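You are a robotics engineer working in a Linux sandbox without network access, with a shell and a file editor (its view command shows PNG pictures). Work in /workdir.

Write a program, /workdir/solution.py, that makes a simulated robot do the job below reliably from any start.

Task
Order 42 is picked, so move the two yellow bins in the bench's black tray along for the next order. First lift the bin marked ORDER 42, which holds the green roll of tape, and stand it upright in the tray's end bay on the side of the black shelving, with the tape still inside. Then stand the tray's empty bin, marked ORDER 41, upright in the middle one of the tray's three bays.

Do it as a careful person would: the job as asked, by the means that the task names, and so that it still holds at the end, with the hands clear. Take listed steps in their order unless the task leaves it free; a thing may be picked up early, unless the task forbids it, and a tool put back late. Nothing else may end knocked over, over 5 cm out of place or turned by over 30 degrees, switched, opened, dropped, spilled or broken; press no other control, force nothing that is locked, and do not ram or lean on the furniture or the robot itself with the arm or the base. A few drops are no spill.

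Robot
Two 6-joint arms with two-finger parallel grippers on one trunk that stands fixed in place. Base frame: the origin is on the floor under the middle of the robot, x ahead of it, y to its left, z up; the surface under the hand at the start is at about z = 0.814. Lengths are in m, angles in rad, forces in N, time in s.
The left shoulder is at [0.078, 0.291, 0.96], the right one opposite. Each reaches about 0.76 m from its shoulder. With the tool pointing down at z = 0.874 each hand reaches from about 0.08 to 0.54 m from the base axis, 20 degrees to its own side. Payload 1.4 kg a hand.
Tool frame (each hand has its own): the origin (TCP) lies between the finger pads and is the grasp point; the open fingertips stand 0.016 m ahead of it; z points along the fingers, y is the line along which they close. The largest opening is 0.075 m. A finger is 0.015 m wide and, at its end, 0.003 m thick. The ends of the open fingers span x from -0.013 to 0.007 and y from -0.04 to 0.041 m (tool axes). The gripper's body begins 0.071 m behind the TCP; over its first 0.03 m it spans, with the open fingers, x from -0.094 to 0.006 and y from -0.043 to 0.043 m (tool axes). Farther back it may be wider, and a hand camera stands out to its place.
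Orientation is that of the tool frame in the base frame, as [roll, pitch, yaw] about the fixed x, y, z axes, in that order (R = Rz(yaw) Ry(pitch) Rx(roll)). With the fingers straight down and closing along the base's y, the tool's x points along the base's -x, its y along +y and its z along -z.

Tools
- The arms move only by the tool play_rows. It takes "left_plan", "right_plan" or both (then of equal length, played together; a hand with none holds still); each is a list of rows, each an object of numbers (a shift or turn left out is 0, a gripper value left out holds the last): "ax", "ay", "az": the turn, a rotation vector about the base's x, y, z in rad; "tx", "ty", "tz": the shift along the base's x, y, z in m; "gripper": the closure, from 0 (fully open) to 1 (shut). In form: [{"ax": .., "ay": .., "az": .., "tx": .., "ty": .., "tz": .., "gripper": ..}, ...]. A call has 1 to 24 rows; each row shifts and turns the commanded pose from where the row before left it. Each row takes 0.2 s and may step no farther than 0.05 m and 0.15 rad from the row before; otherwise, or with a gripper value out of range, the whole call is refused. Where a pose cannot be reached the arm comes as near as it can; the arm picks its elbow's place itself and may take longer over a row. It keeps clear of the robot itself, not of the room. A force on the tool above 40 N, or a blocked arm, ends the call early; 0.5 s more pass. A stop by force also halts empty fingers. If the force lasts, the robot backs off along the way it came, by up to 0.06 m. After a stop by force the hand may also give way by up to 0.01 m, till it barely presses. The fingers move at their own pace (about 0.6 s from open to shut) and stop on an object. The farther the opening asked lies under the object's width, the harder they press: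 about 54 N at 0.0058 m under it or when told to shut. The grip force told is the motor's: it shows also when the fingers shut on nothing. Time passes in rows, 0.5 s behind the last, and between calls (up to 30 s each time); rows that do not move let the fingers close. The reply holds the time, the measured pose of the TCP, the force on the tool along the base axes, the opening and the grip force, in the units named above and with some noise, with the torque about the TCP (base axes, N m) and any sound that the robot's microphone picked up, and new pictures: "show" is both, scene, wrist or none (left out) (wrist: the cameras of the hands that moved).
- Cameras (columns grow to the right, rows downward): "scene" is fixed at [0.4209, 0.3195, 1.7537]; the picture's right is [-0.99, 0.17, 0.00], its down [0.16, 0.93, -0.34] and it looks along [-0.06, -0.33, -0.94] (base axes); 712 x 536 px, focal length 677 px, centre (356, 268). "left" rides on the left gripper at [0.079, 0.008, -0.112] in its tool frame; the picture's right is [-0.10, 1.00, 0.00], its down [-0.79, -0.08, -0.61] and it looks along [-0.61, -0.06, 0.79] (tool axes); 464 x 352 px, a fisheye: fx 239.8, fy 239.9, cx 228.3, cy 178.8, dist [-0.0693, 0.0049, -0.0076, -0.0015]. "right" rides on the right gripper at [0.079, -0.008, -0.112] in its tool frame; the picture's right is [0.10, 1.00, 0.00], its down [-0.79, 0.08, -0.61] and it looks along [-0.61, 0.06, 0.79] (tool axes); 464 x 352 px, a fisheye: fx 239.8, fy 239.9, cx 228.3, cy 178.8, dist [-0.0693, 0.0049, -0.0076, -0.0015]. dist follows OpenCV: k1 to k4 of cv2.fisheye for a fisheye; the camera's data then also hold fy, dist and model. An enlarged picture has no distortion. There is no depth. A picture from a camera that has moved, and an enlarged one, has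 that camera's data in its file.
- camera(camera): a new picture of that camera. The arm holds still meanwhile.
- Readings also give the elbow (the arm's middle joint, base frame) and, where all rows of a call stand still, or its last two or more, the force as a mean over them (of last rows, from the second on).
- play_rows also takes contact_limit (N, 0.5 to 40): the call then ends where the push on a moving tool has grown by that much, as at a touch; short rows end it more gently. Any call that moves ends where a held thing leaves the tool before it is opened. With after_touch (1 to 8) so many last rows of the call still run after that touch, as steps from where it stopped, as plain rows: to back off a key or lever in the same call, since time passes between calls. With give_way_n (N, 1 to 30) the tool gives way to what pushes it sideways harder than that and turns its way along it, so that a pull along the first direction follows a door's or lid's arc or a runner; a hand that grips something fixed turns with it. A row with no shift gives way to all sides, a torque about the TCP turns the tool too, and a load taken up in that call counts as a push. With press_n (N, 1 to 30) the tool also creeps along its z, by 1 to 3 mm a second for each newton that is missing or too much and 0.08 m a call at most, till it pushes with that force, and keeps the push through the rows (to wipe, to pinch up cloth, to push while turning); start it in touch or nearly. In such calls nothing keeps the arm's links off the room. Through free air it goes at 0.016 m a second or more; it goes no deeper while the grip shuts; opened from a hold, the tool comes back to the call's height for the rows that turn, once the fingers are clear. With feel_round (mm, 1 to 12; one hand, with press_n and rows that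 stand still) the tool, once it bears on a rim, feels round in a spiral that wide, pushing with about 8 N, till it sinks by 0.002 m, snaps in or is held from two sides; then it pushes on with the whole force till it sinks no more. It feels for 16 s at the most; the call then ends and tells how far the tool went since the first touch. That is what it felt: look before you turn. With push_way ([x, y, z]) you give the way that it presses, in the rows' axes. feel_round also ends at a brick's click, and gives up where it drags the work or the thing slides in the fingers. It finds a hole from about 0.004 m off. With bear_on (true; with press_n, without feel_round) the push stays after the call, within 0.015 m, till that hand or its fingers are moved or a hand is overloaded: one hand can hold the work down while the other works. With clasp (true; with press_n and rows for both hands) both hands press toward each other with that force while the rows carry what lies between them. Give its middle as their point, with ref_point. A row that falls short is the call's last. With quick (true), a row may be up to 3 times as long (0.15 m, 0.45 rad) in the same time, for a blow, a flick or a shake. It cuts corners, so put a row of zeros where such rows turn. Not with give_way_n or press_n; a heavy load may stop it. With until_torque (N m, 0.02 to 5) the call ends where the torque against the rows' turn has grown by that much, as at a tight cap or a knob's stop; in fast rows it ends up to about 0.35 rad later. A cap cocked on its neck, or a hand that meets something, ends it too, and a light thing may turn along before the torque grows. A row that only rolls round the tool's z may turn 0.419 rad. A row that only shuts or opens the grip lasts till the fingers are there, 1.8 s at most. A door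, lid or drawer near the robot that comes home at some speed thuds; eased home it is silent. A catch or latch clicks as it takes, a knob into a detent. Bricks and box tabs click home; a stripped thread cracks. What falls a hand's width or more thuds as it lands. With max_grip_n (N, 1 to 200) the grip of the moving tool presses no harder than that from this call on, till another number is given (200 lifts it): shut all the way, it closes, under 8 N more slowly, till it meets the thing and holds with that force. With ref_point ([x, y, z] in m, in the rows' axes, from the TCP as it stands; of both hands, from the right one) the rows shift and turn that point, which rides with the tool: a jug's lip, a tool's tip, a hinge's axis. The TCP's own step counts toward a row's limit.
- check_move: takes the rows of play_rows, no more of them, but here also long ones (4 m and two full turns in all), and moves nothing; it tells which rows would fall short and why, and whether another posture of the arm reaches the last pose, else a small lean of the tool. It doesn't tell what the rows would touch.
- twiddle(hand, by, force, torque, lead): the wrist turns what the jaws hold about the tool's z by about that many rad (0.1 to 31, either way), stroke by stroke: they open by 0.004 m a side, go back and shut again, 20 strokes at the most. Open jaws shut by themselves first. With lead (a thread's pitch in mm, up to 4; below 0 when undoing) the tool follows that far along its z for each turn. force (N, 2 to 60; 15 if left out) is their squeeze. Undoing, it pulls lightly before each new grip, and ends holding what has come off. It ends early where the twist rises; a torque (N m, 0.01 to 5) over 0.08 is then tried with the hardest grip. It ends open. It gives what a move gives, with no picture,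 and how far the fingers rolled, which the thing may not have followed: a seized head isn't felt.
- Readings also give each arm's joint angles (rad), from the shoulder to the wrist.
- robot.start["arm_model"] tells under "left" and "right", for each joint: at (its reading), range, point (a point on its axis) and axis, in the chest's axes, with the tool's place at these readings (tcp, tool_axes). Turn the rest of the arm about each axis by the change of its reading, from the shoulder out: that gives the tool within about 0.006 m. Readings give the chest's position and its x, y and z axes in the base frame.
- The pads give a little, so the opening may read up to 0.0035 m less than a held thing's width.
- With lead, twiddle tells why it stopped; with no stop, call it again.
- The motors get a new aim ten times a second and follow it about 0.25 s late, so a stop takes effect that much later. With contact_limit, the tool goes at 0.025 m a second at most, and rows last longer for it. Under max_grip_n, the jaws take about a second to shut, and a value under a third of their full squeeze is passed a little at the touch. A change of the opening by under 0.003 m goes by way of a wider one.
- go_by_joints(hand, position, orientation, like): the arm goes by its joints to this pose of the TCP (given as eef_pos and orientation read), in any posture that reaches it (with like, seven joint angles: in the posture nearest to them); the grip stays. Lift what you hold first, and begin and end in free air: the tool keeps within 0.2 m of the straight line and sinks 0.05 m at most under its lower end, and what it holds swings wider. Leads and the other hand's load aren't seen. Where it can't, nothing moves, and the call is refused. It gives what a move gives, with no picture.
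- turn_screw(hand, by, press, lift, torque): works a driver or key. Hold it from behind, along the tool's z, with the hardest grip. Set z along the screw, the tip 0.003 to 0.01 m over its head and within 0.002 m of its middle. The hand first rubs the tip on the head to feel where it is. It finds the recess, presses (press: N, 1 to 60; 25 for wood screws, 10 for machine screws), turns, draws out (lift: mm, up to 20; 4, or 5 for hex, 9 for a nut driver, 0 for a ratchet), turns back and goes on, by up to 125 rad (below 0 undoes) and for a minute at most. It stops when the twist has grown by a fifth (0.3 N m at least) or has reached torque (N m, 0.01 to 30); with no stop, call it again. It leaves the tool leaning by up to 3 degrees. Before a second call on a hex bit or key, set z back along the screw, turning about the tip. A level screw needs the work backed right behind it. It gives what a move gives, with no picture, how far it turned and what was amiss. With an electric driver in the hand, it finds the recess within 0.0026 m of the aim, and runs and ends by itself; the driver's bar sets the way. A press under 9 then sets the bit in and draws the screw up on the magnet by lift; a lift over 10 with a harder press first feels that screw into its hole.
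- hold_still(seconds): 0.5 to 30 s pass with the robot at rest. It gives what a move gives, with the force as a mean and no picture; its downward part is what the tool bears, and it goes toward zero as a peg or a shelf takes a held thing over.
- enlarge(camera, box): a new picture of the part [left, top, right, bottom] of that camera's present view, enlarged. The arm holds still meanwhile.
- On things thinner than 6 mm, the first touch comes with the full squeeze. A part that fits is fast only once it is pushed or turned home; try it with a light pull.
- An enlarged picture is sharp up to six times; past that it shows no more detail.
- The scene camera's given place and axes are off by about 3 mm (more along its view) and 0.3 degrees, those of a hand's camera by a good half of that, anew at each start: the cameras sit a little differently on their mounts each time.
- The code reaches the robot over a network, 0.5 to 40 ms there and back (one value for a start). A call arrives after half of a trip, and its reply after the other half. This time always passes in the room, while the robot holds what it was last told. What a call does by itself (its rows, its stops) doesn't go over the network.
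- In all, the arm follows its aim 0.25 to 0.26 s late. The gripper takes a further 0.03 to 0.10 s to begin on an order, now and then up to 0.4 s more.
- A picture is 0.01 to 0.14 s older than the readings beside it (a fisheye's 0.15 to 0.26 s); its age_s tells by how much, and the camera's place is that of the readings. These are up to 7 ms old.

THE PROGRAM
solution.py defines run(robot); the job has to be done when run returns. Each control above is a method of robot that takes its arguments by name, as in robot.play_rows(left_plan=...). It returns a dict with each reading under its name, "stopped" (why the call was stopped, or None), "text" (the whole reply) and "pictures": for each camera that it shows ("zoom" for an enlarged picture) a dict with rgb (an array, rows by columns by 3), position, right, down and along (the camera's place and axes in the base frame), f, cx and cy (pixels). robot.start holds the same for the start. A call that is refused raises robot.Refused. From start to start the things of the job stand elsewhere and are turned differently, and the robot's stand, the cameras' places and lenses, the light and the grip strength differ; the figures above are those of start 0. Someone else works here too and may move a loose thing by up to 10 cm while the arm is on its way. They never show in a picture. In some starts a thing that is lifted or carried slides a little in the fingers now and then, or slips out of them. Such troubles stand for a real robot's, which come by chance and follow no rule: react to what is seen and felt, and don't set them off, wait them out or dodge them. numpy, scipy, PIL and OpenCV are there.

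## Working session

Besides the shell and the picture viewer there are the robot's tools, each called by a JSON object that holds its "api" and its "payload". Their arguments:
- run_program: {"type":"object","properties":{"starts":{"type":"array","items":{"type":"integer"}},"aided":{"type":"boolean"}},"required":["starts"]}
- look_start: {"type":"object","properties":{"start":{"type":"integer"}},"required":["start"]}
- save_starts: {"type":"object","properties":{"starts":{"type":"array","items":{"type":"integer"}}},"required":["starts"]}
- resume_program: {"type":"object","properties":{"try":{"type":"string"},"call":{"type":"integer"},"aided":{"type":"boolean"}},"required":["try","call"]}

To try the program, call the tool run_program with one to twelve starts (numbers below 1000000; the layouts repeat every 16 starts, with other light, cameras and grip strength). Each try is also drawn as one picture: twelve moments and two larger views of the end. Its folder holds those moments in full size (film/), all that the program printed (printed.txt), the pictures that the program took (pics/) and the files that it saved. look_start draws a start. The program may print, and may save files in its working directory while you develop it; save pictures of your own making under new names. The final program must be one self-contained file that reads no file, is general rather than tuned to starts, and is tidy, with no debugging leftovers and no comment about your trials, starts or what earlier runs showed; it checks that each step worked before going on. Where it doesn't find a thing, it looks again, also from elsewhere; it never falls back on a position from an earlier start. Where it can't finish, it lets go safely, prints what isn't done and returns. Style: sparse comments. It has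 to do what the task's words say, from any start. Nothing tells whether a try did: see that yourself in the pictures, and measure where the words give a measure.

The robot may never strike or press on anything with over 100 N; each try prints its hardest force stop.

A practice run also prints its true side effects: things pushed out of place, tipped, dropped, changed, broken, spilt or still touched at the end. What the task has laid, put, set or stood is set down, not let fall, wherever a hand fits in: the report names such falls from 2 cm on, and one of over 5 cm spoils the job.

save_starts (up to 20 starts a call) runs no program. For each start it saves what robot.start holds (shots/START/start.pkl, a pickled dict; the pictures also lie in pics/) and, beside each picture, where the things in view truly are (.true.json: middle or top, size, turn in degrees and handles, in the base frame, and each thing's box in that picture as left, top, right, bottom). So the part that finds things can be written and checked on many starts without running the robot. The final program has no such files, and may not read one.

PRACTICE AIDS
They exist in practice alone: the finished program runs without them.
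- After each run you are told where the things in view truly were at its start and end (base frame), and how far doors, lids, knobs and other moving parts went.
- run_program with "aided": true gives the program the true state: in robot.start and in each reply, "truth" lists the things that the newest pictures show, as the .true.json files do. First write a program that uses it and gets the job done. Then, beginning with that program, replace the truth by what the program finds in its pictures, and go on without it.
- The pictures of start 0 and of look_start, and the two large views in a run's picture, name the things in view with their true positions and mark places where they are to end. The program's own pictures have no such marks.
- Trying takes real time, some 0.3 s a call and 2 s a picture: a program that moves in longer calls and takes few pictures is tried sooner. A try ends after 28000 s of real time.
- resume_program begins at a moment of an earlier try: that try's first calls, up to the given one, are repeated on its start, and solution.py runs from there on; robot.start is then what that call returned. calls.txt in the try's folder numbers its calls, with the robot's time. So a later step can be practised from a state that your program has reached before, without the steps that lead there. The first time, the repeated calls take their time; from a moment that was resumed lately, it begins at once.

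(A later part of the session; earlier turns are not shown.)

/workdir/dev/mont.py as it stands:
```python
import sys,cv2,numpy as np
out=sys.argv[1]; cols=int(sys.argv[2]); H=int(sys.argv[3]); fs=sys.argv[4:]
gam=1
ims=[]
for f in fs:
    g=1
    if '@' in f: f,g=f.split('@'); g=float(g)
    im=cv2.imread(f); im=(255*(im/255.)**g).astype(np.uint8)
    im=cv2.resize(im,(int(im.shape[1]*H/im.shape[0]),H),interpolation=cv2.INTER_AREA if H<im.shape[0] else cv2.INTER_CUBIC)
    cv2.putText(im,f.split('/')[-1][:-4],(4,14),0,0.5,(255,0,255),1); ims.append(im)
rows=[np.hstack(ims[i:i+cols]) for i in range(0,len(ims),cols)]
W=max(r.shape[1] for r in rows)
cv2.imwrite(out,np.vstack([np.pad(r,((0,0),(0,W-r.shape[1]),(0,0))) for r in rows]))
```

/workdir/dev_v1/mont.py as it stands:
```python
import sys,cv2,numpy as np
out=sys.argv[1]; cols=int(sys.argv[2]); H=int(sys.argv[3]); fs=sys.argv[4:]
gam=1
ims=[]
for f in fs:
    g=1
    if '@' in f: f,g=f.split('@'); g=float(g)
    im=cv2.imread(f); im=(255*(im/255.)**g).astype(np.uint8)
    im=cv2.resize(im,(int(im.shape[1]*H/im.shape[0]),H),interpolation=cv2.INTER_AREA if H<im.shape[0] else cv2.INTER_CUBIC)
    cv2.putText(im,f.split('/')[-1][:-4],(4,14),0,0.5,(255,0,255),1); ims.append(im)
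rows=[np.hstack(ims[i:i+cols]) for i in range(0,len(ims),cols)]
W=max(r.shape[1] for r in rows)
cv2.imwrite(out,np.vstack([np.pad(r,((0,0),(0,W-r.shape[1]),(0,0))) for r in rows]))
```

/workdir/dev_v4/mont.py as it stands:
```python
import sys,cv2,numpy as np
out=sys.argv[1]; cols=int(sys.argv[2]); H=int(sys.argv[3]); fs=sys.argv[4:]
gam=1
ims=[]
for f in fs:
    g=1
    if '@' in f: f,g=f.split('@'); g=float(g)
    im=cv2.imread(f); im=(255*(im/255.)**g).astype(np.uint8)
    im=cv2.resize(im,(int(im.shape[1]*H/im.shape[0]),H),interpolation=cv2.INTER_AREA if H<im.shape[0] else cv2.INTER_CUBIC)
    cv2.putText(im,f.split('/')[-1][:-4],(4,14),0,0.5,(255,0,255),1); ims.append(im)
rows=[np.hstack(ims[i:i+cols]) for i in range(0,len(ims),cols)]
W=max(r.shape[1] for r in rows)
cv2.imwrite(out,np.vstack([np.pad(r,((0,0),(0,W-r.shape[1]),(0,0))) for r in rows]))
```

{"api": "run_program", "payload": {"starts": [4800,4801,4802,4803,4804,4805,4806,4807,4808,4809,4810,4811]}}

```text
start 4800: the program ran to its end; ended at 85 s after 82 calls; force stops 0; side effects: none; picture: runs/029_start4800/film.png
truly, at the start (base frame, m): parts bin middle [0.45, 0.066, 0.877], turned -89.0 degrees; right tray bay top [0.433, -0.106, 0.814], turned -90.0 degrees; parts bin middle [0.452, 0.233, 0.877], turned -90.0 degrees; middle tray bay top [0.433, 0.062, 0.814], turned -90.0 degrees; insulating tape middle [0.436, 0.066, 0.827], turned -90.0 degrees
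truly, at the end (base frame, m): parts bin middle [0.437, -0.105, 0.877], turned -91.0 degrees; right tray bay top [0.433, -0.106, 0.814], turned -90.0 degrees; parts bin middle [0.436, 0.061, 0.877], turned -90.0 degrees; middle tray bay top [0.433, 0.062, 0.814], turned -90.0 degrees; insulating tape middle [0.424, -0.105, 0.827], turned -91.0 degrees
truly, parts that move: clamp lever turns from 0 (shut) to 75 (open) degrees: 0 at the start, 0 to 0 on the way, 0 at the end; tablet holder slides from 0 (shut) to 60 (open) mm: -0 at the start, -0 to -0 on the way, -0 at the end
Done: ORDER 42 stands in the end bay with its tape, and ORDER 41 in the middle bay.

start 4801: the program ran to its end; ended at 107 s after 102 calls; force stops 0; side effects: none; picture: runs/029_start4801/film.png
truly, at the start (base frame, m): parts bin middle [0.525, 0.016, 0.877], turned -89.0 degrees; right tray bay top [0.483, -0.156, 0.814], turned -90.0 degrees; parts bin middle [0.526, 0.183, 0.877], turned -90.0 degrees; middle tray bay top [0.483, 0.012, 0.814], turned -90.0 degrees; insulating tape middle [0.511, 0.016, 0.827], turned -90.0 degrees
truly, at the end (base frame, m): parts bin middle [0.483, -0.159, 0.877], turned -90.0 degrees; right tray bay top [0.483, -0.156, 0.814], turned -90.0 degrees; parts bin middle [0.486, 0.009, 0.877], turned -89.0 degrees; middle tray bay top [0.483, 0.012, 0.814], turned -90.0 degrees; insulating tape middle [0.47, -0.159, 0.827], turned -90.0 degrees; parts bin middle [0.17, -0.683, 1.061], turned -179.0 degrees
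truly, parts that move: clamp lever turns from 0 (shut) to 75 (open) degrees: 0 at the start, 0 to 0 on the way, 0 at the end; tablet holder slides from 0 (shut) to 60 (open) mm: -0 at the start, -0 to -0 on the way, -0 at the end
Done: ORDER 42 stands in the end bay with its tape, and ORDER 41 in the middle bay.

start 4802: the program ran to its end; ended at 93 s after 95 calls; force stops 0; side effects: none; picture: runs/029_start4802/film.png
truly, at the start (base frame, m): parts bin middle [0.398, 0.066, 0.877], turned -89.0 degrees; right tray bay top [0.433, -0.106, 0.814], turned -90.0 degrees; parts bin middle [0.399, 0.233, 0.877], turned -90.0 degrees; middle tray bay top [0.433, 0.063, 0.814], turned -90.0 degrees; insulating tape middle [0.385, 0.066, 0.827], turned -90.0 degrees
truly, at the end (base frame, m): parts bin middle [0.434, -0.106, 0.877], turned -90.0 degrees; right tray bay top [0.433, -0.106, 0.814], turned -90.0 degrees; parts bin middle [0.437, 0.061, 0.877], turned -90.0 degrees; middle tray bay top [0.433, 0.063, 0.814], turned -90.0 degrees; insulating tape middle [0.422, -0.106, 0.827], turned -91.0 degrees; parts bin middle [0.12, -0.633, 1.061], turned -179.0 degrees
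truly, parts that move: clamp lever turns from 0 (shut) to 75 (open) degrees: 0 at the start, 0 to 0 on the way, 0 at the end; tablet holder slides from 0 (shut) to 60 (open) mm: -0 at the start, -0 to -0 on the way, -0 at the end
Looking again: ORDER 41 is not where the hand expected it.
Done: ORDER 42 stands in the end bay with its tape, and ORDER 41 in the middle bay.

start 4803: the program ran to its end; ended at 123 s after 113 calls; force stops 0; side effects: none; picture: runs/029_start4803/film.png
truly, at the start (base frame, m): parts bin middle [0.507, 0.016, 0.877], turned -89.0 degrees; right tray bay top [0.483, -0.156, 0.814], turned -90.0 degrees; parts bin middle [0.492, 0.189, 0.877], turned -88.0 degrees; middle tray bay top [0.483, 0.013, 0.814], turned -90.0 degrees; insulating tape middle [0.494, 0.016, 0.827], turned -90.0 degrees
truly, at the end (base frame, m): parts bin middle [0.483, -0.157, 0.877], turned -90.0 degrees; right tray bay top [0.483, -0.156, 0.814], turned -90.0 degrees; parts bin middle [0.487, 0.01, 0.877], turned -90.0 degrees; middle tray bay top [0.483, 0.013, 0.814], turned -90.0 degrees; insulating tape middle [0.469, -0.159, 0.827], turned -91.0 degrees; parts bin middle [0.17, -0.683, 1.061], turned -179.0 degrees
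truly, parts that move: clamp lever turns from 0 (shut) to 75 (open) degrees: 0 at the start, 0 to 0 on the way, 0 at the end; tablet holder slides from 0 (shut) to 60 (open) mm: -0 at the start, -0 to -0 on the way, -0 at the end
Looking again: ORDER 41 cannot be made out in the fingers.
Done: ORDER 42 stands in the end bay with its tape, and ORDER 41 in the middle bay.

start 4804: the program ran to its end; ended at 122 s after 104 calls; force stops 0; side effects: none; picture: runs/029_start4804/film.png
truly, at the start (base frame, m): parts bin middle [0.487, 0.066, 0.877], turned -89.0 degrees; right tray bay top [0.483, -0.106, 0.814], turned -90.0 degrees; parts bin middle [0.489, 0.233, 0.877], turned -90.0 degrees; middle tray bay top [0.483, 0.062, 0.814], turned -90.0 degrees; insulating tape middle [0.473, 0.066, 0.827], turned -90.0 degrees
truly, at the end (base frame, m): parts bin middle [0.489, -0.109, 0.877], turned -90.0 degrees; right tray bay top [0.483, -0.106, 0.814], turned -90.0 degrees; parts bin middle [0.485, 0.056, 0.877], turned -90.0 degrees; middle tray bay top [0.483, 0.062, 0.814], turned -90.0 degrees; parts bin middle [0.17, -0.633, 1.061], turned -179.0 degrees; insulating tape middle [0.475, -0.109, 0.827], turned -91.0 degrees
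truly, parts that move: clamp lever turns from 0 (shut) to 75 (open) degrees: 0 at the start, 0 to 0 on the way, 0 at the end
Looking again: ORDER 41 is not where it stood.
Done: ORDER 42 stands in the end bay with its tape, and ORDER 41 in the middle bay.

start 4805: the program ran to its end; ended at 93 s after 87 calls; force stops 0; side effects: none; picture: runs/029_start4805/film.png
truly, at the start (base frame, m): parts bin middle [0.56, -0.034, 0.877], turned -89.0 degrees; right tray bay top [0.533, -0.206, 0.814], turned -90.0 degrees; parts bin middle [0.562, 0.133, 0.877], turned -90.0 degrees; middle tray bay top [0.533, -0.038, 0.814], turned -90.0 degrees; insulating tape middle [0.547, -0.034, 0.827], turned -90.0 degrees
truly, at the end (base frame, m): parts bin middle [0.534, -0.205, 0.877], turned -90.0 degrees; right tray bay top [0.533, -0.206, 0.814], turned -90.0 degrees; parts bin middle [0.537, -0.039, 0.877], turned -90.0 degrees; middle tray bay top [0.533, -0.038, 0.814], turned -90.0 degrees; insulating tape middle [0.521, -0.205, 0.827], turned -91.0 degrees; parts bin middle [0.22, -0.733, 1.061], turned -179.0 degrees
truly, parts that move: tare key slides from 0 (shut) to 2 (open) mm: -0 at the start, -0 to -0 on the way, -0 at the end; clamp lever turns from 0 (shut) to 75 (open) degrees: 0 at the start, 0 to 0 on the way, 0 at the end
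Done: ORDER 42 stands in the end bay with its tape, and ORDER 41 in the middle bay.

start 4806: the program ran to its end; ended at 90 s after 85 calls; force stops 0; side effects: none; picture: runs/029_start4806/film.png
truly, at the start (base frame, m): parts bin middle [0.526, 0.066, 0.877], turned -89.0 degrees; right tray bay top [0.483, -0.106, 0.814], turned -90.0 degrees; parts bin middle [0.527, 0.233, 0.877], turned -90.0 degrees; middle tray bay top [0.483, 0.062, 0.814], turned -90.0 degrees; insulating tape middle [0.512, 0.066, 0.827], turned -90.0 degrees
truly, at the end (base frame, m): parts bin middle [0.492, -0.105, 0.877], turned -90.0 degrees; right tray bay top [0.483, -0.106, 0.814], turned -90.0 degrees; parts bin middle [0.491, 0.062, 0.877], turned -90.0 degrees; middle tray bay top [0.483, 0.062, 0.814], turned -90.0 degrees; parts bin middle [0.17, -0.633, 1.061], turned -179.0 degrees; insulating tape middle [0.478, -0.105, 0.827], turned -91.0 degrees
truly, parts that move: clamp lever turns from 0 (shut) to 75 (open) degrees: 0 at the start, 0 to 0 on the way, 0 at the end; tablet holder slides from 0 (shut) to 60 (open) mm: -0 at the start, -0 to -0 on the way, -0 at the end
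Done: ORDER 42 stands in the end bay with its tape, and ORDER 41 in the middle bay.

start 4807: the program ran to its end; ended at 89 s after 83 calls; force stops 0; side effects: none; picture: runs/029_start4807/film.png
truly, at the start (base frame, m): parts bin middle [0.508, -0.034, 0.877], turned -89.0 degrees; right tray bay top [0.483, -0.206, 0.814], turned -90.0 degrees; parts bin middle [0.511, 0.133, 0.877], turned -90.0 degrees; middle tray bay top [0.483, -0.038, 0.814], turned -90.0 degrees; insulating tape middle [0.495, -0.034, 0.827], turned -90.0 degrees
truly, at the end (base frame, m): parts bin middle [0.487, -0.206, 0.877], turned -90.0 degrees; right tray bay top [0.483, -0.206, 0.814], turned -90.0 degrees; parts bin middle [0.488, -0.038, 0.877], turned -90.0 degrees; middle tray bay top [0.483, -0.038, 0.814], turned -90.0 degrees; insulating tape middle [0.474, -0.206, 0.827], turned -91.0 degrees
truly, parts that move: tare key slides from 0 (shut) to 2 (open) mm: -0 at the start, -0 to -0 on the way, -0 at the end; clamp lever turns from 0 (shut) to 75 (open) degrees: 0 at the start, 0 to 0 on the way, 0 at the end; tablet holder slides from 0 (shut) to 60 (open) mm: -0 at the start, -0 to -0 on the way, -0 at the end
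Done: ORDER 42 stands in the end bay with its tape, and ORDER 41 in the middle bay.

start 4808: the program ran to its end; ended at 116 s after 112 calls; force stops 0; side effects: none; picture: runs/029_start4808/film.png
truly, at the start (base frame, m): parts bin middle [0.506, 0.016, 0.877], turned -89.0 degrees; right tray bay top [0.533, -0.156, 0.814], turned -90.0 degrees; parts bin middle [0.508, 0.183, 0.877], turned -90.0 degrees; middle tray bay top [0.533, 0.012, 0.814], turned -90.0 degrees; insulating tape middle [0.492, 0.016, 0.827], turned -90.0 degrees
truly, at the end (base frame, m): parts bin middle [0.535, -0.158, 0.877], turned -90.0 degrees; right tray bay top [0.533, -0.156, 0.814], turned -90.0 degrees; parts bin middle [0.535, 0.012, 0.877], turned -90.0 degrees; middle tray bay top [0.533, 0.012, 0.814], turned -90.0 degrees; insulating tape middle [0.523, -0.156, 0.827], turned -90.0 degrees; parts bin middle [0.22, -0.683, 1.061], turned -179.0 degrees
truly, parts that move: clamp lever turns from 0 (shut) to 75 (open) degrees: 0 at the start, 0 to 0 on the way, 0 at the end
Looking again: ORDER 42 has slid to the fingertips.
Done: ORDER 42 stands in the end bay with its tape, and ORDER 41 in the middle bay.

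start 4809: the program ran to its end; ended at 84 s after 83 calls; force stops 0; side effects: none; picture: runs/029_start4809/film.png
truly, at the start (base frame, m): parts bin middle [0.497, 0.016, 0.877], turned -89.0 degrees; right tray bay top [0.533, -0.156, 0.814], turned -90.0 degrees; parts bin middle [0.498, 0.183, 0.877], turned -90.0 degrees; middle tray bay top [0.533, 0.013, 0.814], turned -90.0 degrees; insulating tape middle [0.484, 0.016, 0.827], turned -90.0 degrees
truly, at the end (base frame, m): parts bin middle [0.536, -0.155, 0.877], turned -90.0 degrees; right tray bay top [0.533, -0.156, 0.814], turned -90.0 degrees; parts bin middle [0.539, 0.011, 0.877], turned -90.0 degrees; middle tray bay top [0.533, 0.013, 0.814], turned -90.0 degrees; insulating tape middle [0.522, -0.154, 0.827], turned -91.0 degrees; parts bin middle [0.22, -0.683, 1.061], turned -179.0 degrees
truly, parts that move: clamp lever turns from 0 (shut) to 75 (open) degrees: 0 at the start, 0 to 0 on the way, 0 at the end; tablet holder slides from 0 (shut) to 60 (open) mm: -0 at the start, -0 to -0 on the way, -0 at the end
Done: ORDER 42 stands in the end bay with its tape, and ORDER 41 in the middle bay.

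start 4810: the program ran to its end; ended at 121 s after 115 calls; force stops 0; side effects: none; picture: runs/029_start4810/film.png
truly, at the start (base frame, m): parts bin middle [0.465, 0.066, 0.877], turned -89.0 degrees; right tray bay top [0.433, -0.106, 0.814], turned -90.0 degrees; parts bin middle [0.467, 0.233, 0.877], turned -90.0 degrees; middle tray bay top [0.433, 0.062, 0.814], turned -90.0 degrees; insulating tape middle [0.451, 0.066, 0.827], turned -90.0 degrees
truly, at the end (base frame, m): parts bin middle [0.436, -0.103, 0.877], turned -90.0 degrees; right tray bay top [0.433, -0.106, 0.814], turned -90.0 degrees; parts bin middle [0.439, 0.067, 0.877], turned -91.0 degrees; middle tray bay top [0.433, 0.062, 0.814], turned -90.0 degrees; insulating tape middle [0.423, -0.103, 0.827], turned -91.0 degrees; parts bin middle [0.12, -0.633, 1.061], turned -179.0 degrees
truly, parts that move: clamp lever turns from 0 (shut) to 75 (open) degrees: 0 at the start, 0 to 0 on the way, 0 at the end; tablet holder slides from 0 (shut) to 60 (open) mm: -0 at the start, -0 to -0 on the way, -0 at the end
Looking again: ORDER 41 cannot be made out in the fingers.
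Done: ORDER 42 stands in the end bay with its tape, and ORDER 41 in the middle bay.

start 4811: the program ran to its end; ended at 98 s after 95 calls; force stops 0; side effects: none; picture: runs/029_start4811/film.png
truly, at the start (base frame, m): parts bin middle [0.536, 0.066, 0.877], turned -89.0 degrees; right tray bay top [0.533, -0.106, 0.814], turned -90.0 degrees; parts bin middle [0.537, 0.233, 0.877], turned -90.0 degrees; middle tray bay top [0.533, 0.063, 0.814], turned -90.0 degrees; insulating tape middle [0.523, 0.066, 0.827], turned -90.0 degrees
truly, at the end (base frame, m): parts bin middle [0.54, -0.106, 0.877], turned -90.0 degrees; right tray bay top [0.533, -0.106, 0.814], turned -90.0 degrees; parts bin middle [0.538, 0.059, 0.877], turned -90.0 degrees; middle tray bay top [0.533, 0.063, 0.814], turned -90.0 degrees; parts bin middle [0.22, -0.633, 1.061], turned -179.0 degrees; insulating tape middle [0.526, -0.106, 0.827], turned -91.0 degrees
truly, parts that move: clamp lever turns from 0 (shut) to 75 (open) degrees: 0 at the start, 0 to 0 on the way, 0 at the end
Looking again: ORDER 41 is not where it stood.
Done: ORDER 42 stands in the end bay with its tape, and ORDER 41 in the middle bay.
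```

```bash
cd /workdir; python3 - <<'E'
from PIL import Image, ImageDraw
import glob
fs=sorted(glob.glob('runs/029_*/film.png'))
W=Image.new('RGB',(4*480,3*362))
for k,f in enumerate(fs):
    im=Image.open(f).convert('RGB').crop((54,600,586,1000)).resize((480,362)); ImageDraw.Draw(im).text((4,4),f.split('/')[1],fill=(255,0,255)); W.paste(im,(k%4*480,k//4*362))
W.save('m.png')
E
for s in 4803 4808 4810; do R=runs/029_start$s; echo $R; ls $R/pics | grep -E "(left|right|scene).png" | tr '\n' ' '; echo; done
```

```text
runs/029_start4803
000_left.png 000_right.png 000_scene.png 003_scene.png 007_right.png 012_right.png 017_right.png 023_right.png 027_right.png 031_right.png 034_right.png 037_right.png 049_scene.png 053_left.png 058_left.png 063_left.png 067_left.png 076_scene.png 080_left.png 085_left.png 090_left.png 096_left.png 101_left.png 106_left.png 109_left.png 113_left.png 116_left.png 119_left.png 129_scene.png 
runs/029_start4808
000_left.png 000_right.png 000_scene.png 003_scene.png 007_right.png 012_right.png 015_right.png 021_right.png 030_scene.png 034_right.png 039_right.png 042_right.png 048_right.png 052_right.png 056_right.png 060_right.png 063_right.png 066_right.png 077_scene.png 081_left.png 086_left.png 091_left.png 097_left.png 101_left.png 107_left.png 110_left.png 114_left.png 117_left.png 127_scene.png 
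runs/029_start4810
000_left.png 000_right.png 000_scene.png 003_scene.png 007_right.png 012_right.png 017_right.png 021_right.png 025_right.png 028_right.png 033_right.png 036_right.png 039_right.png 050_scene.png 054_left.png 059_left.png 064_left.png 068_left.png 072_left.png 075_left.png 084_scene.png 088_left.png 093_left.png 098_left.png 101_left.png 104_left.png 108_left.png 113_left.png 116_left.png 120_left.png 131_scene.png 
```

View /workdir/m.png

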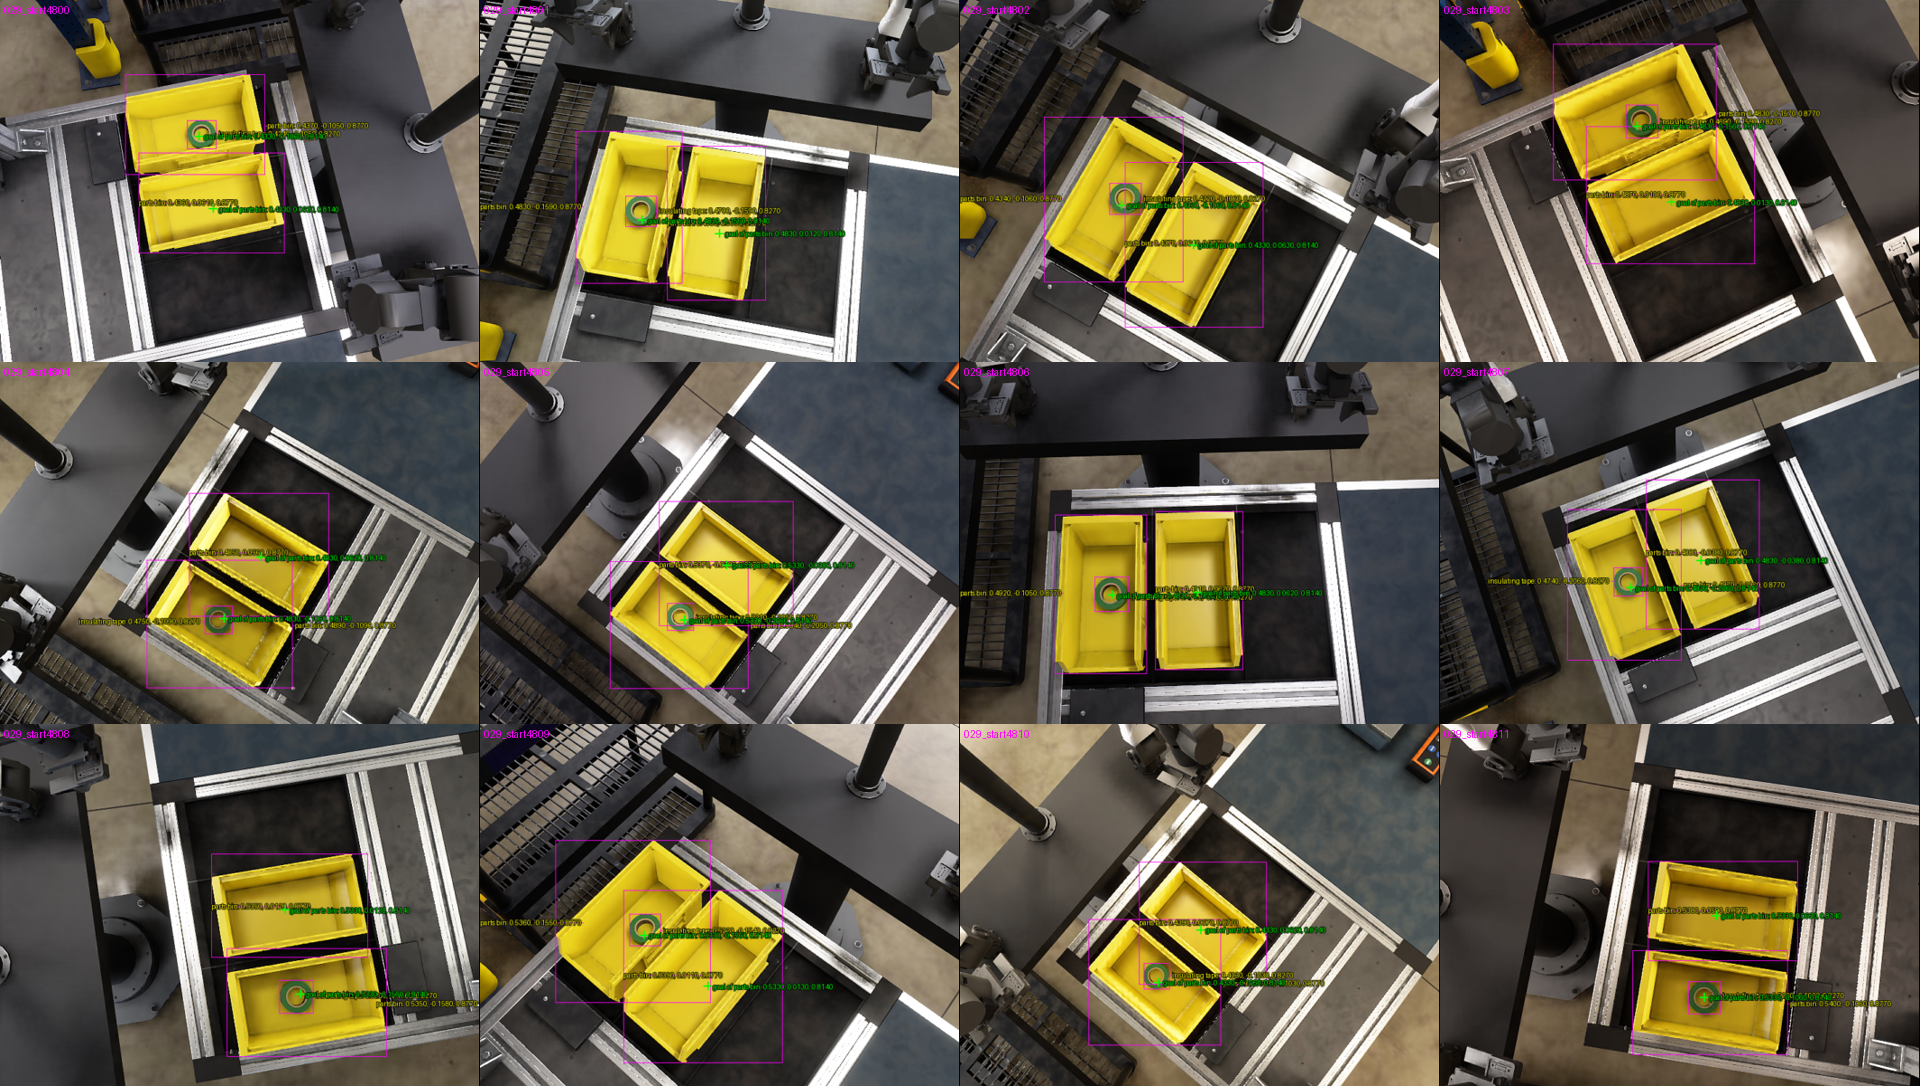

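```bash
cd /workdir; A=runs/029_start4803/pics; B=runs/029_start4808/pics; C=runs/029_start4810/pics; python3 dev/mont.py m.png 4 340 $A/063_left.png $A/067_left.png $B/015_right.png $B/021_right.png $C/064_left.png $C/068_left.png $C/072_left.png $C/075_left.png; cat dev/t21.py
```

```text
import sys, pickle, glob, json, numpy as np
from PIL import Image
exec(open('dev/clean.py').read())
np.set_printoptions(suppress=True, linewidth=200)
def f6(d): return '[' + ' '.join(f'{v*1000:.0f}' for v in d[:3]) + ' | ' + ' '.join(f'{np.degrees(v):.1f}' for v in d[3:]) + ']'
run, ref, hand = sys.argv[1:4]
start = pickle.load(open(ref + '/log.pkl', 'rb'))[0][2]
def pic(n):
    f = glob.glob(f'{run}/pics/{int(n):03d}_*.json')[0]
    p = json.load(open(f)); p['rgb'] = np.array(Image.open(f[:-4] + 'png').convert('RGB')); return p
def cam(p):
    c = frame(p['position']); c[:3, :3] = Rotation.from_matrix(np.array([p['right'], p['down'], p['along']]).T).as_matrix(); return c
mount = np.linalg.inv(tool_pose(start, hand)) @ cam(start['pictures'][hand])
kin = Kinematics(start, hand)
def reading(n, gap):
    tool = cam(pic(n)) @ np.linalg.inv(mount)
    def miss(a):
        t = kin.forward(a)[0]; return np.r_[t[:3, 3] - tool[:3, 3], 0.2 * turn_between(tool, t)]
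    a = least_squares(miss, kin.home).x
    j = np.zeros(7); j[kin.used] = a
    return {f'{hand}_eef_pos': tool[:3, 3], f'{hand}_orientation': Rotation.from_matrix(tool[:3, :3]).as_euler('xyz'), f'{hand}_finger_gap': gap, f'{hand}_joint angles': j}, tool
scene, z0, z1, sight, like, *tracks = sys.argv[4:]
v = View(pic(scene)); tray, _ = find_tray(v); rough = find_bins(v, tray)
poses = [resting_pose(View(pic(z)), tray, rough[k], rough[1 - k])[0] for k, z in enumerate((z0, z1))]
poses.sort(key=lambda p: p[1, 3]); 
startp, other = poses if hand == 'right' else poses[::-1]
print('start', f6(difference(tray, startp)), 'other', f6(difference(tray, other)))
r, tool = reading(sight, 0.075)
seen, sh = best_fit(View(pic(sight), gripper_hulls(r, hand)), (startp, tool[:3, 3], spreads(0.008, 0.008, 3, 3)), [other], 20)
error = difference(tool, startp @ np.linalg.inv(seen) @ tool); e0 = error
print('err', f6(error), sh)
r, tool = reading(like, 0.011)
held = np.linalg.inv(shifted(tool, error)) @ startp
L = Likeness(View(pic(like), gripper_hulls(r, hand)), tool @ held)
def show(tag):
    G = np.linalg.inv(held); b = shifted(tool, error) @ held
    print(tag, 'tool', f6(difference(tray @ hand_turn(0), tool)), 'bin', f6(difference(tray, b)), 'foot', ((place(b, BIN_FOOT)[:, 2] - FLOOR) * 1000).round(), 'grasp', f6(np.r_[G[:3, 3], turn_between(hand_turn(0), G)]), 'err', f6(error))
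show(like)
for n in tracks:
    r, tool = reading(n, 0.011)
    spread = np.array([0.003, 0.002, 0.01, *np.radians([2, 5, 1])])
    seen, ag = L.find(View(pic(n), gripper_hulls(r, hand)), (tool @ held, place(tool, (0, 0, -0.02)), spread))
    if ag < 0.4: print(n, 'lost', ag); continue
    held = np.linalg.inv(tool) @ seen
    h = shifted(tool, e0)
    seen, share = best_fit(View(pic(int(n) + 1), arm_hulls(r, hand, kin)), (h @ held, h[:3, 3], spreads(0.006, 0.003, 1.2, 1.2)), [other], 14)
    if share > 0.7: error = (error + difference(tool, seen @ np.linalg.inv(held))) / 2
    show(f'{n} L{ag:.2f} s{share:.2f}')
```

View /workdir/m.png

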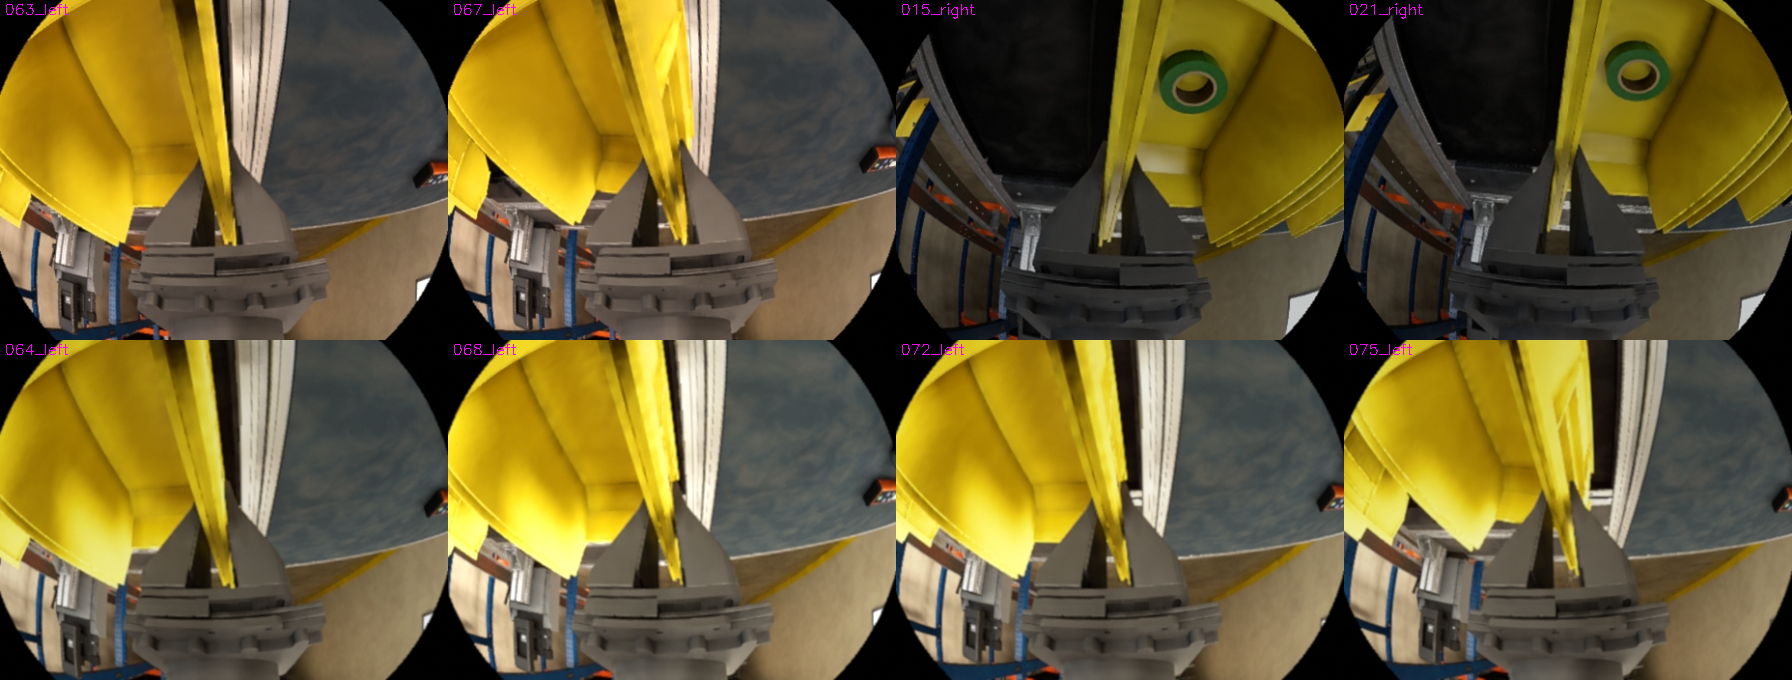

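{"api": "run_program", "payload": {"starts": [4812,4813,4814,4815,9013,17005,23457,31418,52111,70003,88885,99998]}}

```text
start 4812: the program ran to its end; ended at 99 s after 85 calls; force stops 0; side effects: none; picture: runs/030_start4812/film.png
truly, at the start (base frame, m): parts bin middle [0.512, -0.034, 0.877], turned -89.0 degrees; right tray bay top [0.483, -0.206, 0.814], turned -90.0 degrees; parts bin middle [0.514, 0.133, 0.877], turned -90.0 degrees; middle tray bay top [0.483, -0.038, 0.814], turned -90.0 degrees; insulating tape middle [0.499, -0.034, 0.827], turned -90.0 degrees
truly, at the end (base frame, m): parts bin middle [0.485, -0.208, 0.877], turned -90.0 degrees; right tray bay top [0.483, -0.206, 0.814], turned -90.0 degrees; parts bin middle [0.484, -0.046, 0.877], turned -90.0 degrees; middle tray bay top [0.483, -0.038, 0.814], turned -90.0 degrees; insulating tape middle [0.474, -0.179, 0.827], turned -91.0 degrees
truly, parts that move: clamp lever turns from 0 (shut) to 75 (open) degrees: 0 at the start, 0 to 0 on the way, 0 at the end; tablet holder slides from 0 (shut) to 60 (open) mm: -0 at the start, -0 to -0 on the way, -0 at the end
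Done: ORDER 42 stands in the end bay with its tape, and ORDER 41 in the middle bay.

start 4813: the program ran to its end; ended at 187 s after 141 calls; force stops 0; side effects: none; picture: runs/030_start4813/film.png
truly, at the start (base frame, m): parts bin middle [0.572, 0.066, 0.877], turned -89.0 degrees; right tray bay top [0.533, -0.106, 0.814], turned -90.0 degrees; parts bin middle [0.573, 0.233, 0.877], turned -90.0 degrees; middle tray bay top [0.533, 0.063, 0.814], turned -90.0 degrees; insulating tape middle [0.559, 0.066, 0.827], turned -90.0 degrees
truly, at the end (base frame, m): parts bin middle [0.539, -0.105, 0.877], turned -90.0 degrees; right tray bay top [0.533, -0.106, 0.814], turned -90.0 degrees; parts bin middle [0.533, 0.06, 0.877], turned -90.0 degrees; middle tray bay top [0.533, 0.063, 0.814], turned -90.0 degrees; parts bin middle [0.22, -0.633, 1.061], turned -179.0 degrees; insulating tape middle [0.526, -0.106, 0.827], turned -91.0 degrees
truly, parts that move: clamp lever turns from 0 (shut) to 75 (open) degrees: 0 at the start, 0 to 0 on the way, 0 at the end
Looking again: ORDER 42 is not where it stood.
Looking again: ORDER 42 is not where it stood.
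Looking again: ORDER 42 is not where it stood.
Looking again: ORDER 42 is not where it stood.
Done: ORDER 42 stands in the end bay with its tape, and ORDER 41 in the middle bay.

start 4814: the program ran to its end; ended at 94 s after 93 calls; force stops 0; side effects: none; picture: runs/030_start4814/film.png
truly, at the start (base frame, m): parts bin middle [0.454, 0.016, 0.877], turned -89.0 degrees; right tray bay top [0.433, -0.156, 0.814], turned -90.0 degrees; parts bin middle [0.455, 0.183, 0.877], turned -90.0 degrees; middle tray bay top [0.433, 0.012, 0.814], turned -90.0 degrees; insulating tape middle [0.44, 0.016, 0.827], turned -90.0 degrees
truly, at the end (base frame, m): parts bin middle [0.435, -0.153, 0.877], turned -90.0 degrees; right tray bay top [0.433, -0.156, 0.814], turned -90.0 degrees; parts bin middle [0.439, 0.012, 0.877], turned -90.0 degrees; middle tray bay top [0.433, 0.012, 0.814], turned -90.0 degrees; insulating tape middle [0.422, -0.153, 0.827], turned -91.0 degrees
truly, parts that move: clamp lever turns from 0 (shut) to 75 (open) degrees: 0 at the start, 0 to 0 on the way, 0 at the end
Done: ORDER 42 stands in the end bay with its tape, and ORDER 41 in the middle bay.

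start 4815: the program ran to its end; ended at 192 s after 149 calls; force stops 0; side effects: none; picture: runs/030_start4815/film.png
truly, at the start (base frame, m): parts bin middle [0.529, -0.034, 0.877], turned -89.0 degrees; right tray bay top [0.483, -0.206, 0.814], turned -90.0 degrees; parts bin middle [0.531, 0.133, 0.877], turned -90.0 degrees; middle tray bay top [0.483, -0.038, 0.814], turned -90.0 degrees; insulating tape middle [0.516, -0.034, 0.827], turned -90.0 degrees
truly, at the end (base frame, m): parts bin middle [0.485, -0.204, 0.877], turned -90.0 degrees; right tray bay top [0.483, -0.206, 0.814], turned -90.0 degrees; parts bin middle [0.487, -0.041, 0.877], turned -90.0 degrees; middle tray bay top [0.483, -0.038, 0.814], turned -90.0 degrees; insulating tape middle [0.472, -0.204, 0.827], turned -91.0 degrees; tare key middle [0.323, 0.65, 0.869], slid to -0.0 (shut 0.0, open 0.002)
truly, parts that move: tare key slides from 0 (shut) to 2 (open) mm: -0 at the start, -0 to -0 on the way, -0 at the end; clamp lever turns from 0 (shut) to 75 (open) degrees: 0 at the start, 0 to 0 on the way, 0 at the end; tablet holder slides from 0 (shut) to 60 (open) mm: -0 at the start, -0 to -0 on the way, -0 at the end
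Looking again: ORDER 42 is not where it stood.
Looking again: ORDER 42 is not where it stood.
Looking again: ORDER 42 is not where it stood.
Looking again: ORDER 42 is not where it stood.
Looking again: ORDER 42 is not where it stood.
Done: ORDER 42 stands in the end bay with its tape, and ORDER 41 in the middle bay.

start 9013: the program ran to its end; ended at 91 s after 87 calls; force stops 0; side effects: none; picture: runs/030_start9013/film.png
truly, at the start (base frame, m): parts bin middle [0.56, -0.034, 0.877], turned -89.0 degrees; right tray bay top [0.533, -0.206, 0.814], turned -90.0 degrees; parts bin middle [0.561, 0.133, 0.877], turned -90.0 degrees; middle tray bay top [0.533, -0.037, 0.814], turned -90.0 degrees; insulating tape middle [0.547, -0.034, 0.827], turned -90.0 degrees
truly, at the end (base frame, m): parts bin middle [0.533, -0.21, 0.877], turned -90.0 degrees; right tray bay top [0.533, -0.206, 0.814], turned -90.0 degrees; parts bin middle [0.53, -0.044, 0.877], turned -90.0 degrees; middle tray bay top [0.533, -0.037, 0.814], turned -90.0 degrees; insulating tape middle [0.52, -0.209, 0.827], turned -91.0 degrees; parts bin middle [0.22, -0.733, 1.061], turned -179.0 degrees
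truly, parts that move: tare key slides from 0 (shut) to 2 (open) mm: -0 at the start, -0 to -0 on the way, -0 at the end; clamp lever turns from 0 (shut) to 75 (open) degrees: 0 at the start, 0 to 0 on the way, 0 at the end
Done: ORDER 42 stands in the end bay with its tape, and ORDER 41 in the middle bay.

start 17005: the program ran to its end; ended at 103 s after 99 calls; force stops 0; side effects: none; picture: runs/030_start17005/film.png
truly, at the start (base frame, m): parts bin middle [0.573, 0.066, 0.877], turned -89.0 degrees; right tray bay top [0.533, -0.106, 0.814], turned -90.0 degrees; parts bin middle [0.574, 0.233, 0.877], turned -90.0 degrees; middle tray bay top [0.533, 0.062, 0.814], turned -90.0 degrees; insulating tape middle [0.559, 0.066, 0.827], turned -90.0 degrees
truly, at the end (base frame, m): parts bin middle [0.541, -0.107, 0.877], turned -90.0 degrees; right tray bay top [0.533, -0.106, 0.814], turned -90.0 degrees; parts bin middle [0.536, 0.06, 0.877], turned -90.0 degrees; middle tray bay top [0.533, 0.062, 0.814], turned -90.0 degrees; parts bin middle [0.22, -0.633, 1.061], turned -179.0 degrees; insulating tape middle [0.527, -0.107, 0.827], turned -91.0 degrees
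truly, parts that move: clamp lever turns from 0 (shut) to 75 (open) degrees: 0 at the start, 0 to 0 on the way, 0 at the end
Looking again: ORDER 41 is not where the hand expected it.
Done: ORDER 42 stands in the end bay with its tape, and ORDER 41 in the middle bay.

start 23457: the program ran to its end; ended at 90 s after 85 calls; force stops 0; side effects: none; picture: runs/030_start23457/film.png
truly, at the start (base frame, m): parts bin middle [0.525, 0.016, 0.877], turned -89.0 degrees; right tray bay top [0.483, -0.156, 0.814], turned -90.0 degrees; parts bin middle [0.526, 0.183, 0.877], turned -90.0 degrees; middle tray bay top [0.483, 0.012, 0.814], turned -90.0 degrees; insulating tape middle [0.511, 0.016, 0.827], turned -90.0 degrees
truly, at the end (base frame, m): parts bin middle [0.482, -0.161, 0.877], turned -90.0 degrees; right tray bay top [0.483, -0.156, 0.814], turned -90.0 degrees; parts bin middle [0.486, 0.008, 0.877], turned -89.0 degrees; middle tray bay top [0.483, 0.012, 0.814], turned -90.0 degrees; insulating tape middle [0.469, -0.161, 0.827], turned -91.0 degrees; parts bin middle [0.17, -0.683, 1.061], turned -179.0 degrees
truly, parts that move: clamp lever turns from 0 (shut) to 75 (open) degrees: 0 at the start, 0 to 0 on the way, 0 at the end; tablet holder slides from 0 (shut) to 60 (open) mm: -0 at the start, -0 to -0 on the way, -0 at the end
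Done: ORDER 42 stands in the end bay with its tape, and ORDER 41 in the middle bay.

start 31418: the program ran to its end; ended at 88 s after 83 calls; force stops 0; side effects: none; picture: runs/030_start31418/film.png
truly, at the start (base frame, m): parts bin middle [0.465, 0.066, 0.877], turned -89.0 degrees; right tray bay top [0.433, -0.106, 0.814], turned -90.0 degrees; parts bin middle [0.467, 0.233, 0.877], turned -90.0 degrees; middle tray bay top [0.433, 0.062, 0.814], turned -90.0 degrees; insulating tape middle [0.451, 0.066, 0.827], turned -90.0 degrees
truly, at the end (base frame, m): parts bin middle [0.435, -0.104, 0.877], turned -90.0 degrees; right tray bay top [0.433, -0.106, 0.814], turned -90.0 degrees; parts bin middle [0.439, 0.066, 0.877], turned -90.0 degrees; middle tray bay top [0.433, 0.062, 0.814], turned -90.0 degrees; insulating tape middle [0.422, -0.104, 0.827], turned -91.0 degrees
truly, parts that move: clamp lever turns from 0 (shut) to 75 (open) degrees: 0 at the start, 0 to 0 on the way, 0 at the end
Done: ORDER 42 stands in the end bay with its tape, and ORDER 41 in the middle bay.

start 52111: the program ran to its end; ended at 92 s after 85 calls; force stops 0; side effects: none; picture: runs/030_start52111/film.png
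truly, at the start (base frame, m): parts bin middle [0.529, -0.034, 0.877], turned -89.0 degrees; right tray bay top [0.483, -0.206, 0.814], turned -90.0 degrees; parts bin middle [0.531, 0.133, 0.877], turned -90.0 degrees; middle tray bay top [0.483, -0.038, 0.814], turned -90.0 degrees; insulating tape middle [0.516, -0.034, 0.827], turned -90.0 degrees
truly, at the end (base frame, m): parts bin middle [0.482, -0.207, 0.877], turned -90.0 degrees; right tray bay top [0.483, -0.206, 0.814], turned -90.0 degrees; parts bin middle [0.485, -0.043, 0.877], turned -90.0 degrees; middle tray bay top [0.483, -0.038, 0.814], turned -90.0 degrees; insulating tape middle [0.468, -0.208, 0.827], turned -91.0 degrees
truly, parts that move: clamp lever turns from 0 (shut) to 75 (open) degrees: 0 at the start, 0 to 0 on the way, 0 at the end; tablet holder slides from 0 (shut) to 60 (open) mm: -0 at the start, -0 to -0 on the way, -0 at the end
Done: ORDER 42 stands in the end bay with its tape, and ORDER 41 in the middle bay.

start 70003: the program ran to its end; ended at 97 s after 82 calls; force stops 0; side effects: none; picture: runs/030_start70003/film.png
truly, at the start (base frame, m): parts bin middle [0.507, 0.016, 0.877], turned -89.0 degrees; right tray bay top [0.483, -0.156, 0.814], turned -90.0 degrees; parts bin middle [0.492, 0.189, 0.877], turned -88.0 degrees; middle tray bay top [0.483, 0.013, 0.814], turned -90.0 degrees; insulating tape middle [0.494, 0.016, 0.827], turned -90.0 degrees
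truly, at the end (base frame, m): parts bin middle [0.484, -0.159, 0.877], turned -89.0 degrees; right tray bay top [0.483, -0.156, 0.814], turned -90.0 degrees; parts bin middle [0.484, 0.006, 0.877], turned -90.0 degrees; middle tray bay top [0.483, 0.013, 0.814], turned -90.0 degrees; insulating tape middle [0.471, -0.159, 0.827], turned -90.0 degrees; parts bin middle [0.17, -0.683, 1.061], turned -179.0 degrees
truly, parts that move: clamp lever turns from 0 (shut) to 75 (open) degrees: 0 at the start, 0 to 0 on the way, 0 at the end
Done: ORDER 42 stands in the end bay with its tape, and ORDER 41 in the middle bay.

start 88885: the program ran to its end; ended at 105 s after 98 calls; force stops 0; side effects: none; picture: runs/030_start88885/film.png
truly, at the start (base frame, m): parts bin middle [0.56, -0.034, 0.877], turned -89.0 degrees; right tray bay top [0.533, -0.206, 0.814], turned -90.0 degrees; parts bin middle [0.562, 0.133, 0.877], turned -90.0 degrees; middle tray bay top [0.533, -0.038, 0.814], turned -90.0 degrees; insulating tape middle [0.547, -0.034, 0.827], turned -90.0 degrees
truly, at the end (base frame, m): parts bin middle [0.535, -0.207, 0.877], turned -90.0 degrees; right tray bay top [0.533, -0.206, 0.814], turned -90.0 degrees; parts bin middle [0.537, -0.044, 0.877], turned -90.0 degrees; middle tray bay top [0.533, -0.038, 0.814], turned -90.0 degrees; insulating tape middle [0.521, -0.207, 0.827], turned -91.0 degrees; parts bin middle [0.22, -0.733, 1.061], turned -179.0 degrees
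truly, parts that move: tare key slides from 0 (shut) to 2 (open) mm: -0 at the start, -0 to -0 on the way, -0 at the end; clamp lever turns from 0 (shut) to 75 (open) degrees: 0 at the start, 0 to 0 on the way, 0 at the end; tablet holder slides from 0 (shut) to 60 (open) mm: -0 at the start, -0 to -0 on the way, -0 at the end
Looking again: ORDER 41 is not where the hand expected it.
Done: ORDER 42 stands in the end bay with its tape, and ORDER 41 in the middle bay.

start 99998: the program ran to its end; ended at 85 s after 82 calls; force stops 0; side effects: none; picture: runs/030_start99998/film.png
truly, at the start (base frame, m): parts bin middle [0.453, 0.016, 0.877], turned -89.0 degrees; right tray bay top [0.433, -0.156, 0.814], turned -90.0 degrees; parts bin middle [0.454, 0.183, 0.877], turned -90.0 degrees; middle tray bay top [0.433, 0.013, 0.814], turned -90.0 degrees; insulating tape middle [0.44, 0.016, 0.827], turned -90.0 degrees
truly, at the end (base frame, m): parts bin middle [0.436, -0.155, 0.877], turned -90.0 degrees; right tray bay top [0.433, -0.156, 0.814], turned -90.0 degrees; parts bin middle [0.437, 0.009, 0.877], turned -90.0 degrees; middle tray bay top [0.433, 0.013, 0.814], turned -90.0 degrees; insulating tape middle [0.422, -0.155, 0.827], turned -91.0 degrees
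truly, parts that move: clamp lever turns from 0 (shut) to 75 (open) degrees: 0 at the start, 0 to 0 on the way, 0 at the end
Done: ORDER 42 stands in the end bay with its tape, and ORDER 41 in the middle bay.
```

```bash
cd /workdir; for s in 4813 4815; do R=runs/030_start$s; echo $R; ls $R/pics | grep png | head -60 | tr '\n' ' '; echo; done; A=runs/030_start4813/pics; B=runs/030_start4815/pics; python3 dev/mont.py m.png 5 330 $A/004_zoom.png $A/007_right.png $A/008_zoom.png $A/012_right.png $A/013_zoom.png $B/004_zoom.png $B/007_right.png $B/008_zoom.png $B/012_right.png $B/013_zoom.png
```

```text
runs/030_start4813
000_left.png 000_right.png 000_scene.png 003_scene.png 004_zoom.png 005_zoom.png 008_right.png 009_zoom.png 013_right.png 014_zoom.png 019_scene.png 020_zoom.png 021_zoom.png 024_right.png 025_zoom.png 029_right.png 030_zoom.png 035_scene.png 036_zoom.png 037_zoom.png 040_right.png 041_zoom.png 045_right.png 046_zoom.png 051_scene.png 052_zoom.png 053_zoom.png 056_right.png 057_zoom.png 061_right.png 062_zoom.png 067_scene.png 068_zoom.png 069_zoom.png 072_right.png 073_zoom.png 077_right.png 078_zoom.png 081_right.png 087_right.png 088_zoom.png 092_right.png 093_zoom.png 095_right.png 096_zoom.png 099_right.png 100_zoom.png 102_right.png 103_zoom.png 105_right.png 106_zoom.png 116_scene.png 117_zoom.png 118_zoom.png 120_left.png 121_zoom.png 125_left.png 126_zoom.png 132_left.png 137_left.png 
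runs/030_start4815
000_left.png 000_right.png 000_scene.png 003_scene.png 004_zoom.png 005_zoom.png 008_right.png 009_zoom.png 013_right.png 014_zoom.png 019_scene.png 020_zoom.png 021_zoom.png 024_right.png 025_zoom.png 029_right.png 030_zoom.png 035_scene.png 036_zoom.png 037_zoom.png 040_right.png 041_zoom.png 045_right.png 046_zoom.png 051_scene.png 052_zoom.png 053_zoom.png 056_right.png 057_zoom.png 061_right.png 062_zoom.png 067_scene.png 068_zoom.png 069_zoom.png 072_right.png 073_zoom.png 077_right.png 078_zoom.png 083_scene.png 084_zoom.png 085_zoom.png 088_right.png 089_zoom.png 092_right.png 093_zoom.png 099_right.png 104_right.png 105_zoom.png 109_right.png 110_zoom.png 112_right.png 113_zoom.png 115_right.png 116_zoom.png 119_right.png 120_zoom.png 129_scene.png 130_zoom.png 131_zoom.png 133_left.png [ WARN:0@0.030] global loadsave.cpp:275 findDecoder imread_('runs/030_start4813/pics/007_right.png'): can't open/read file: check file path/integrity
Traceback (most recent call last):
  File "/workdir/dev/mont.py", line 8, in <module>
    im=cv2.imread(f); im=(255*(im/255.)**g).astype(np.uint8)
                               ~~^~~~~
TypeError: unsupported operand type(s) for /: 'NoneType' and 'float'
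```

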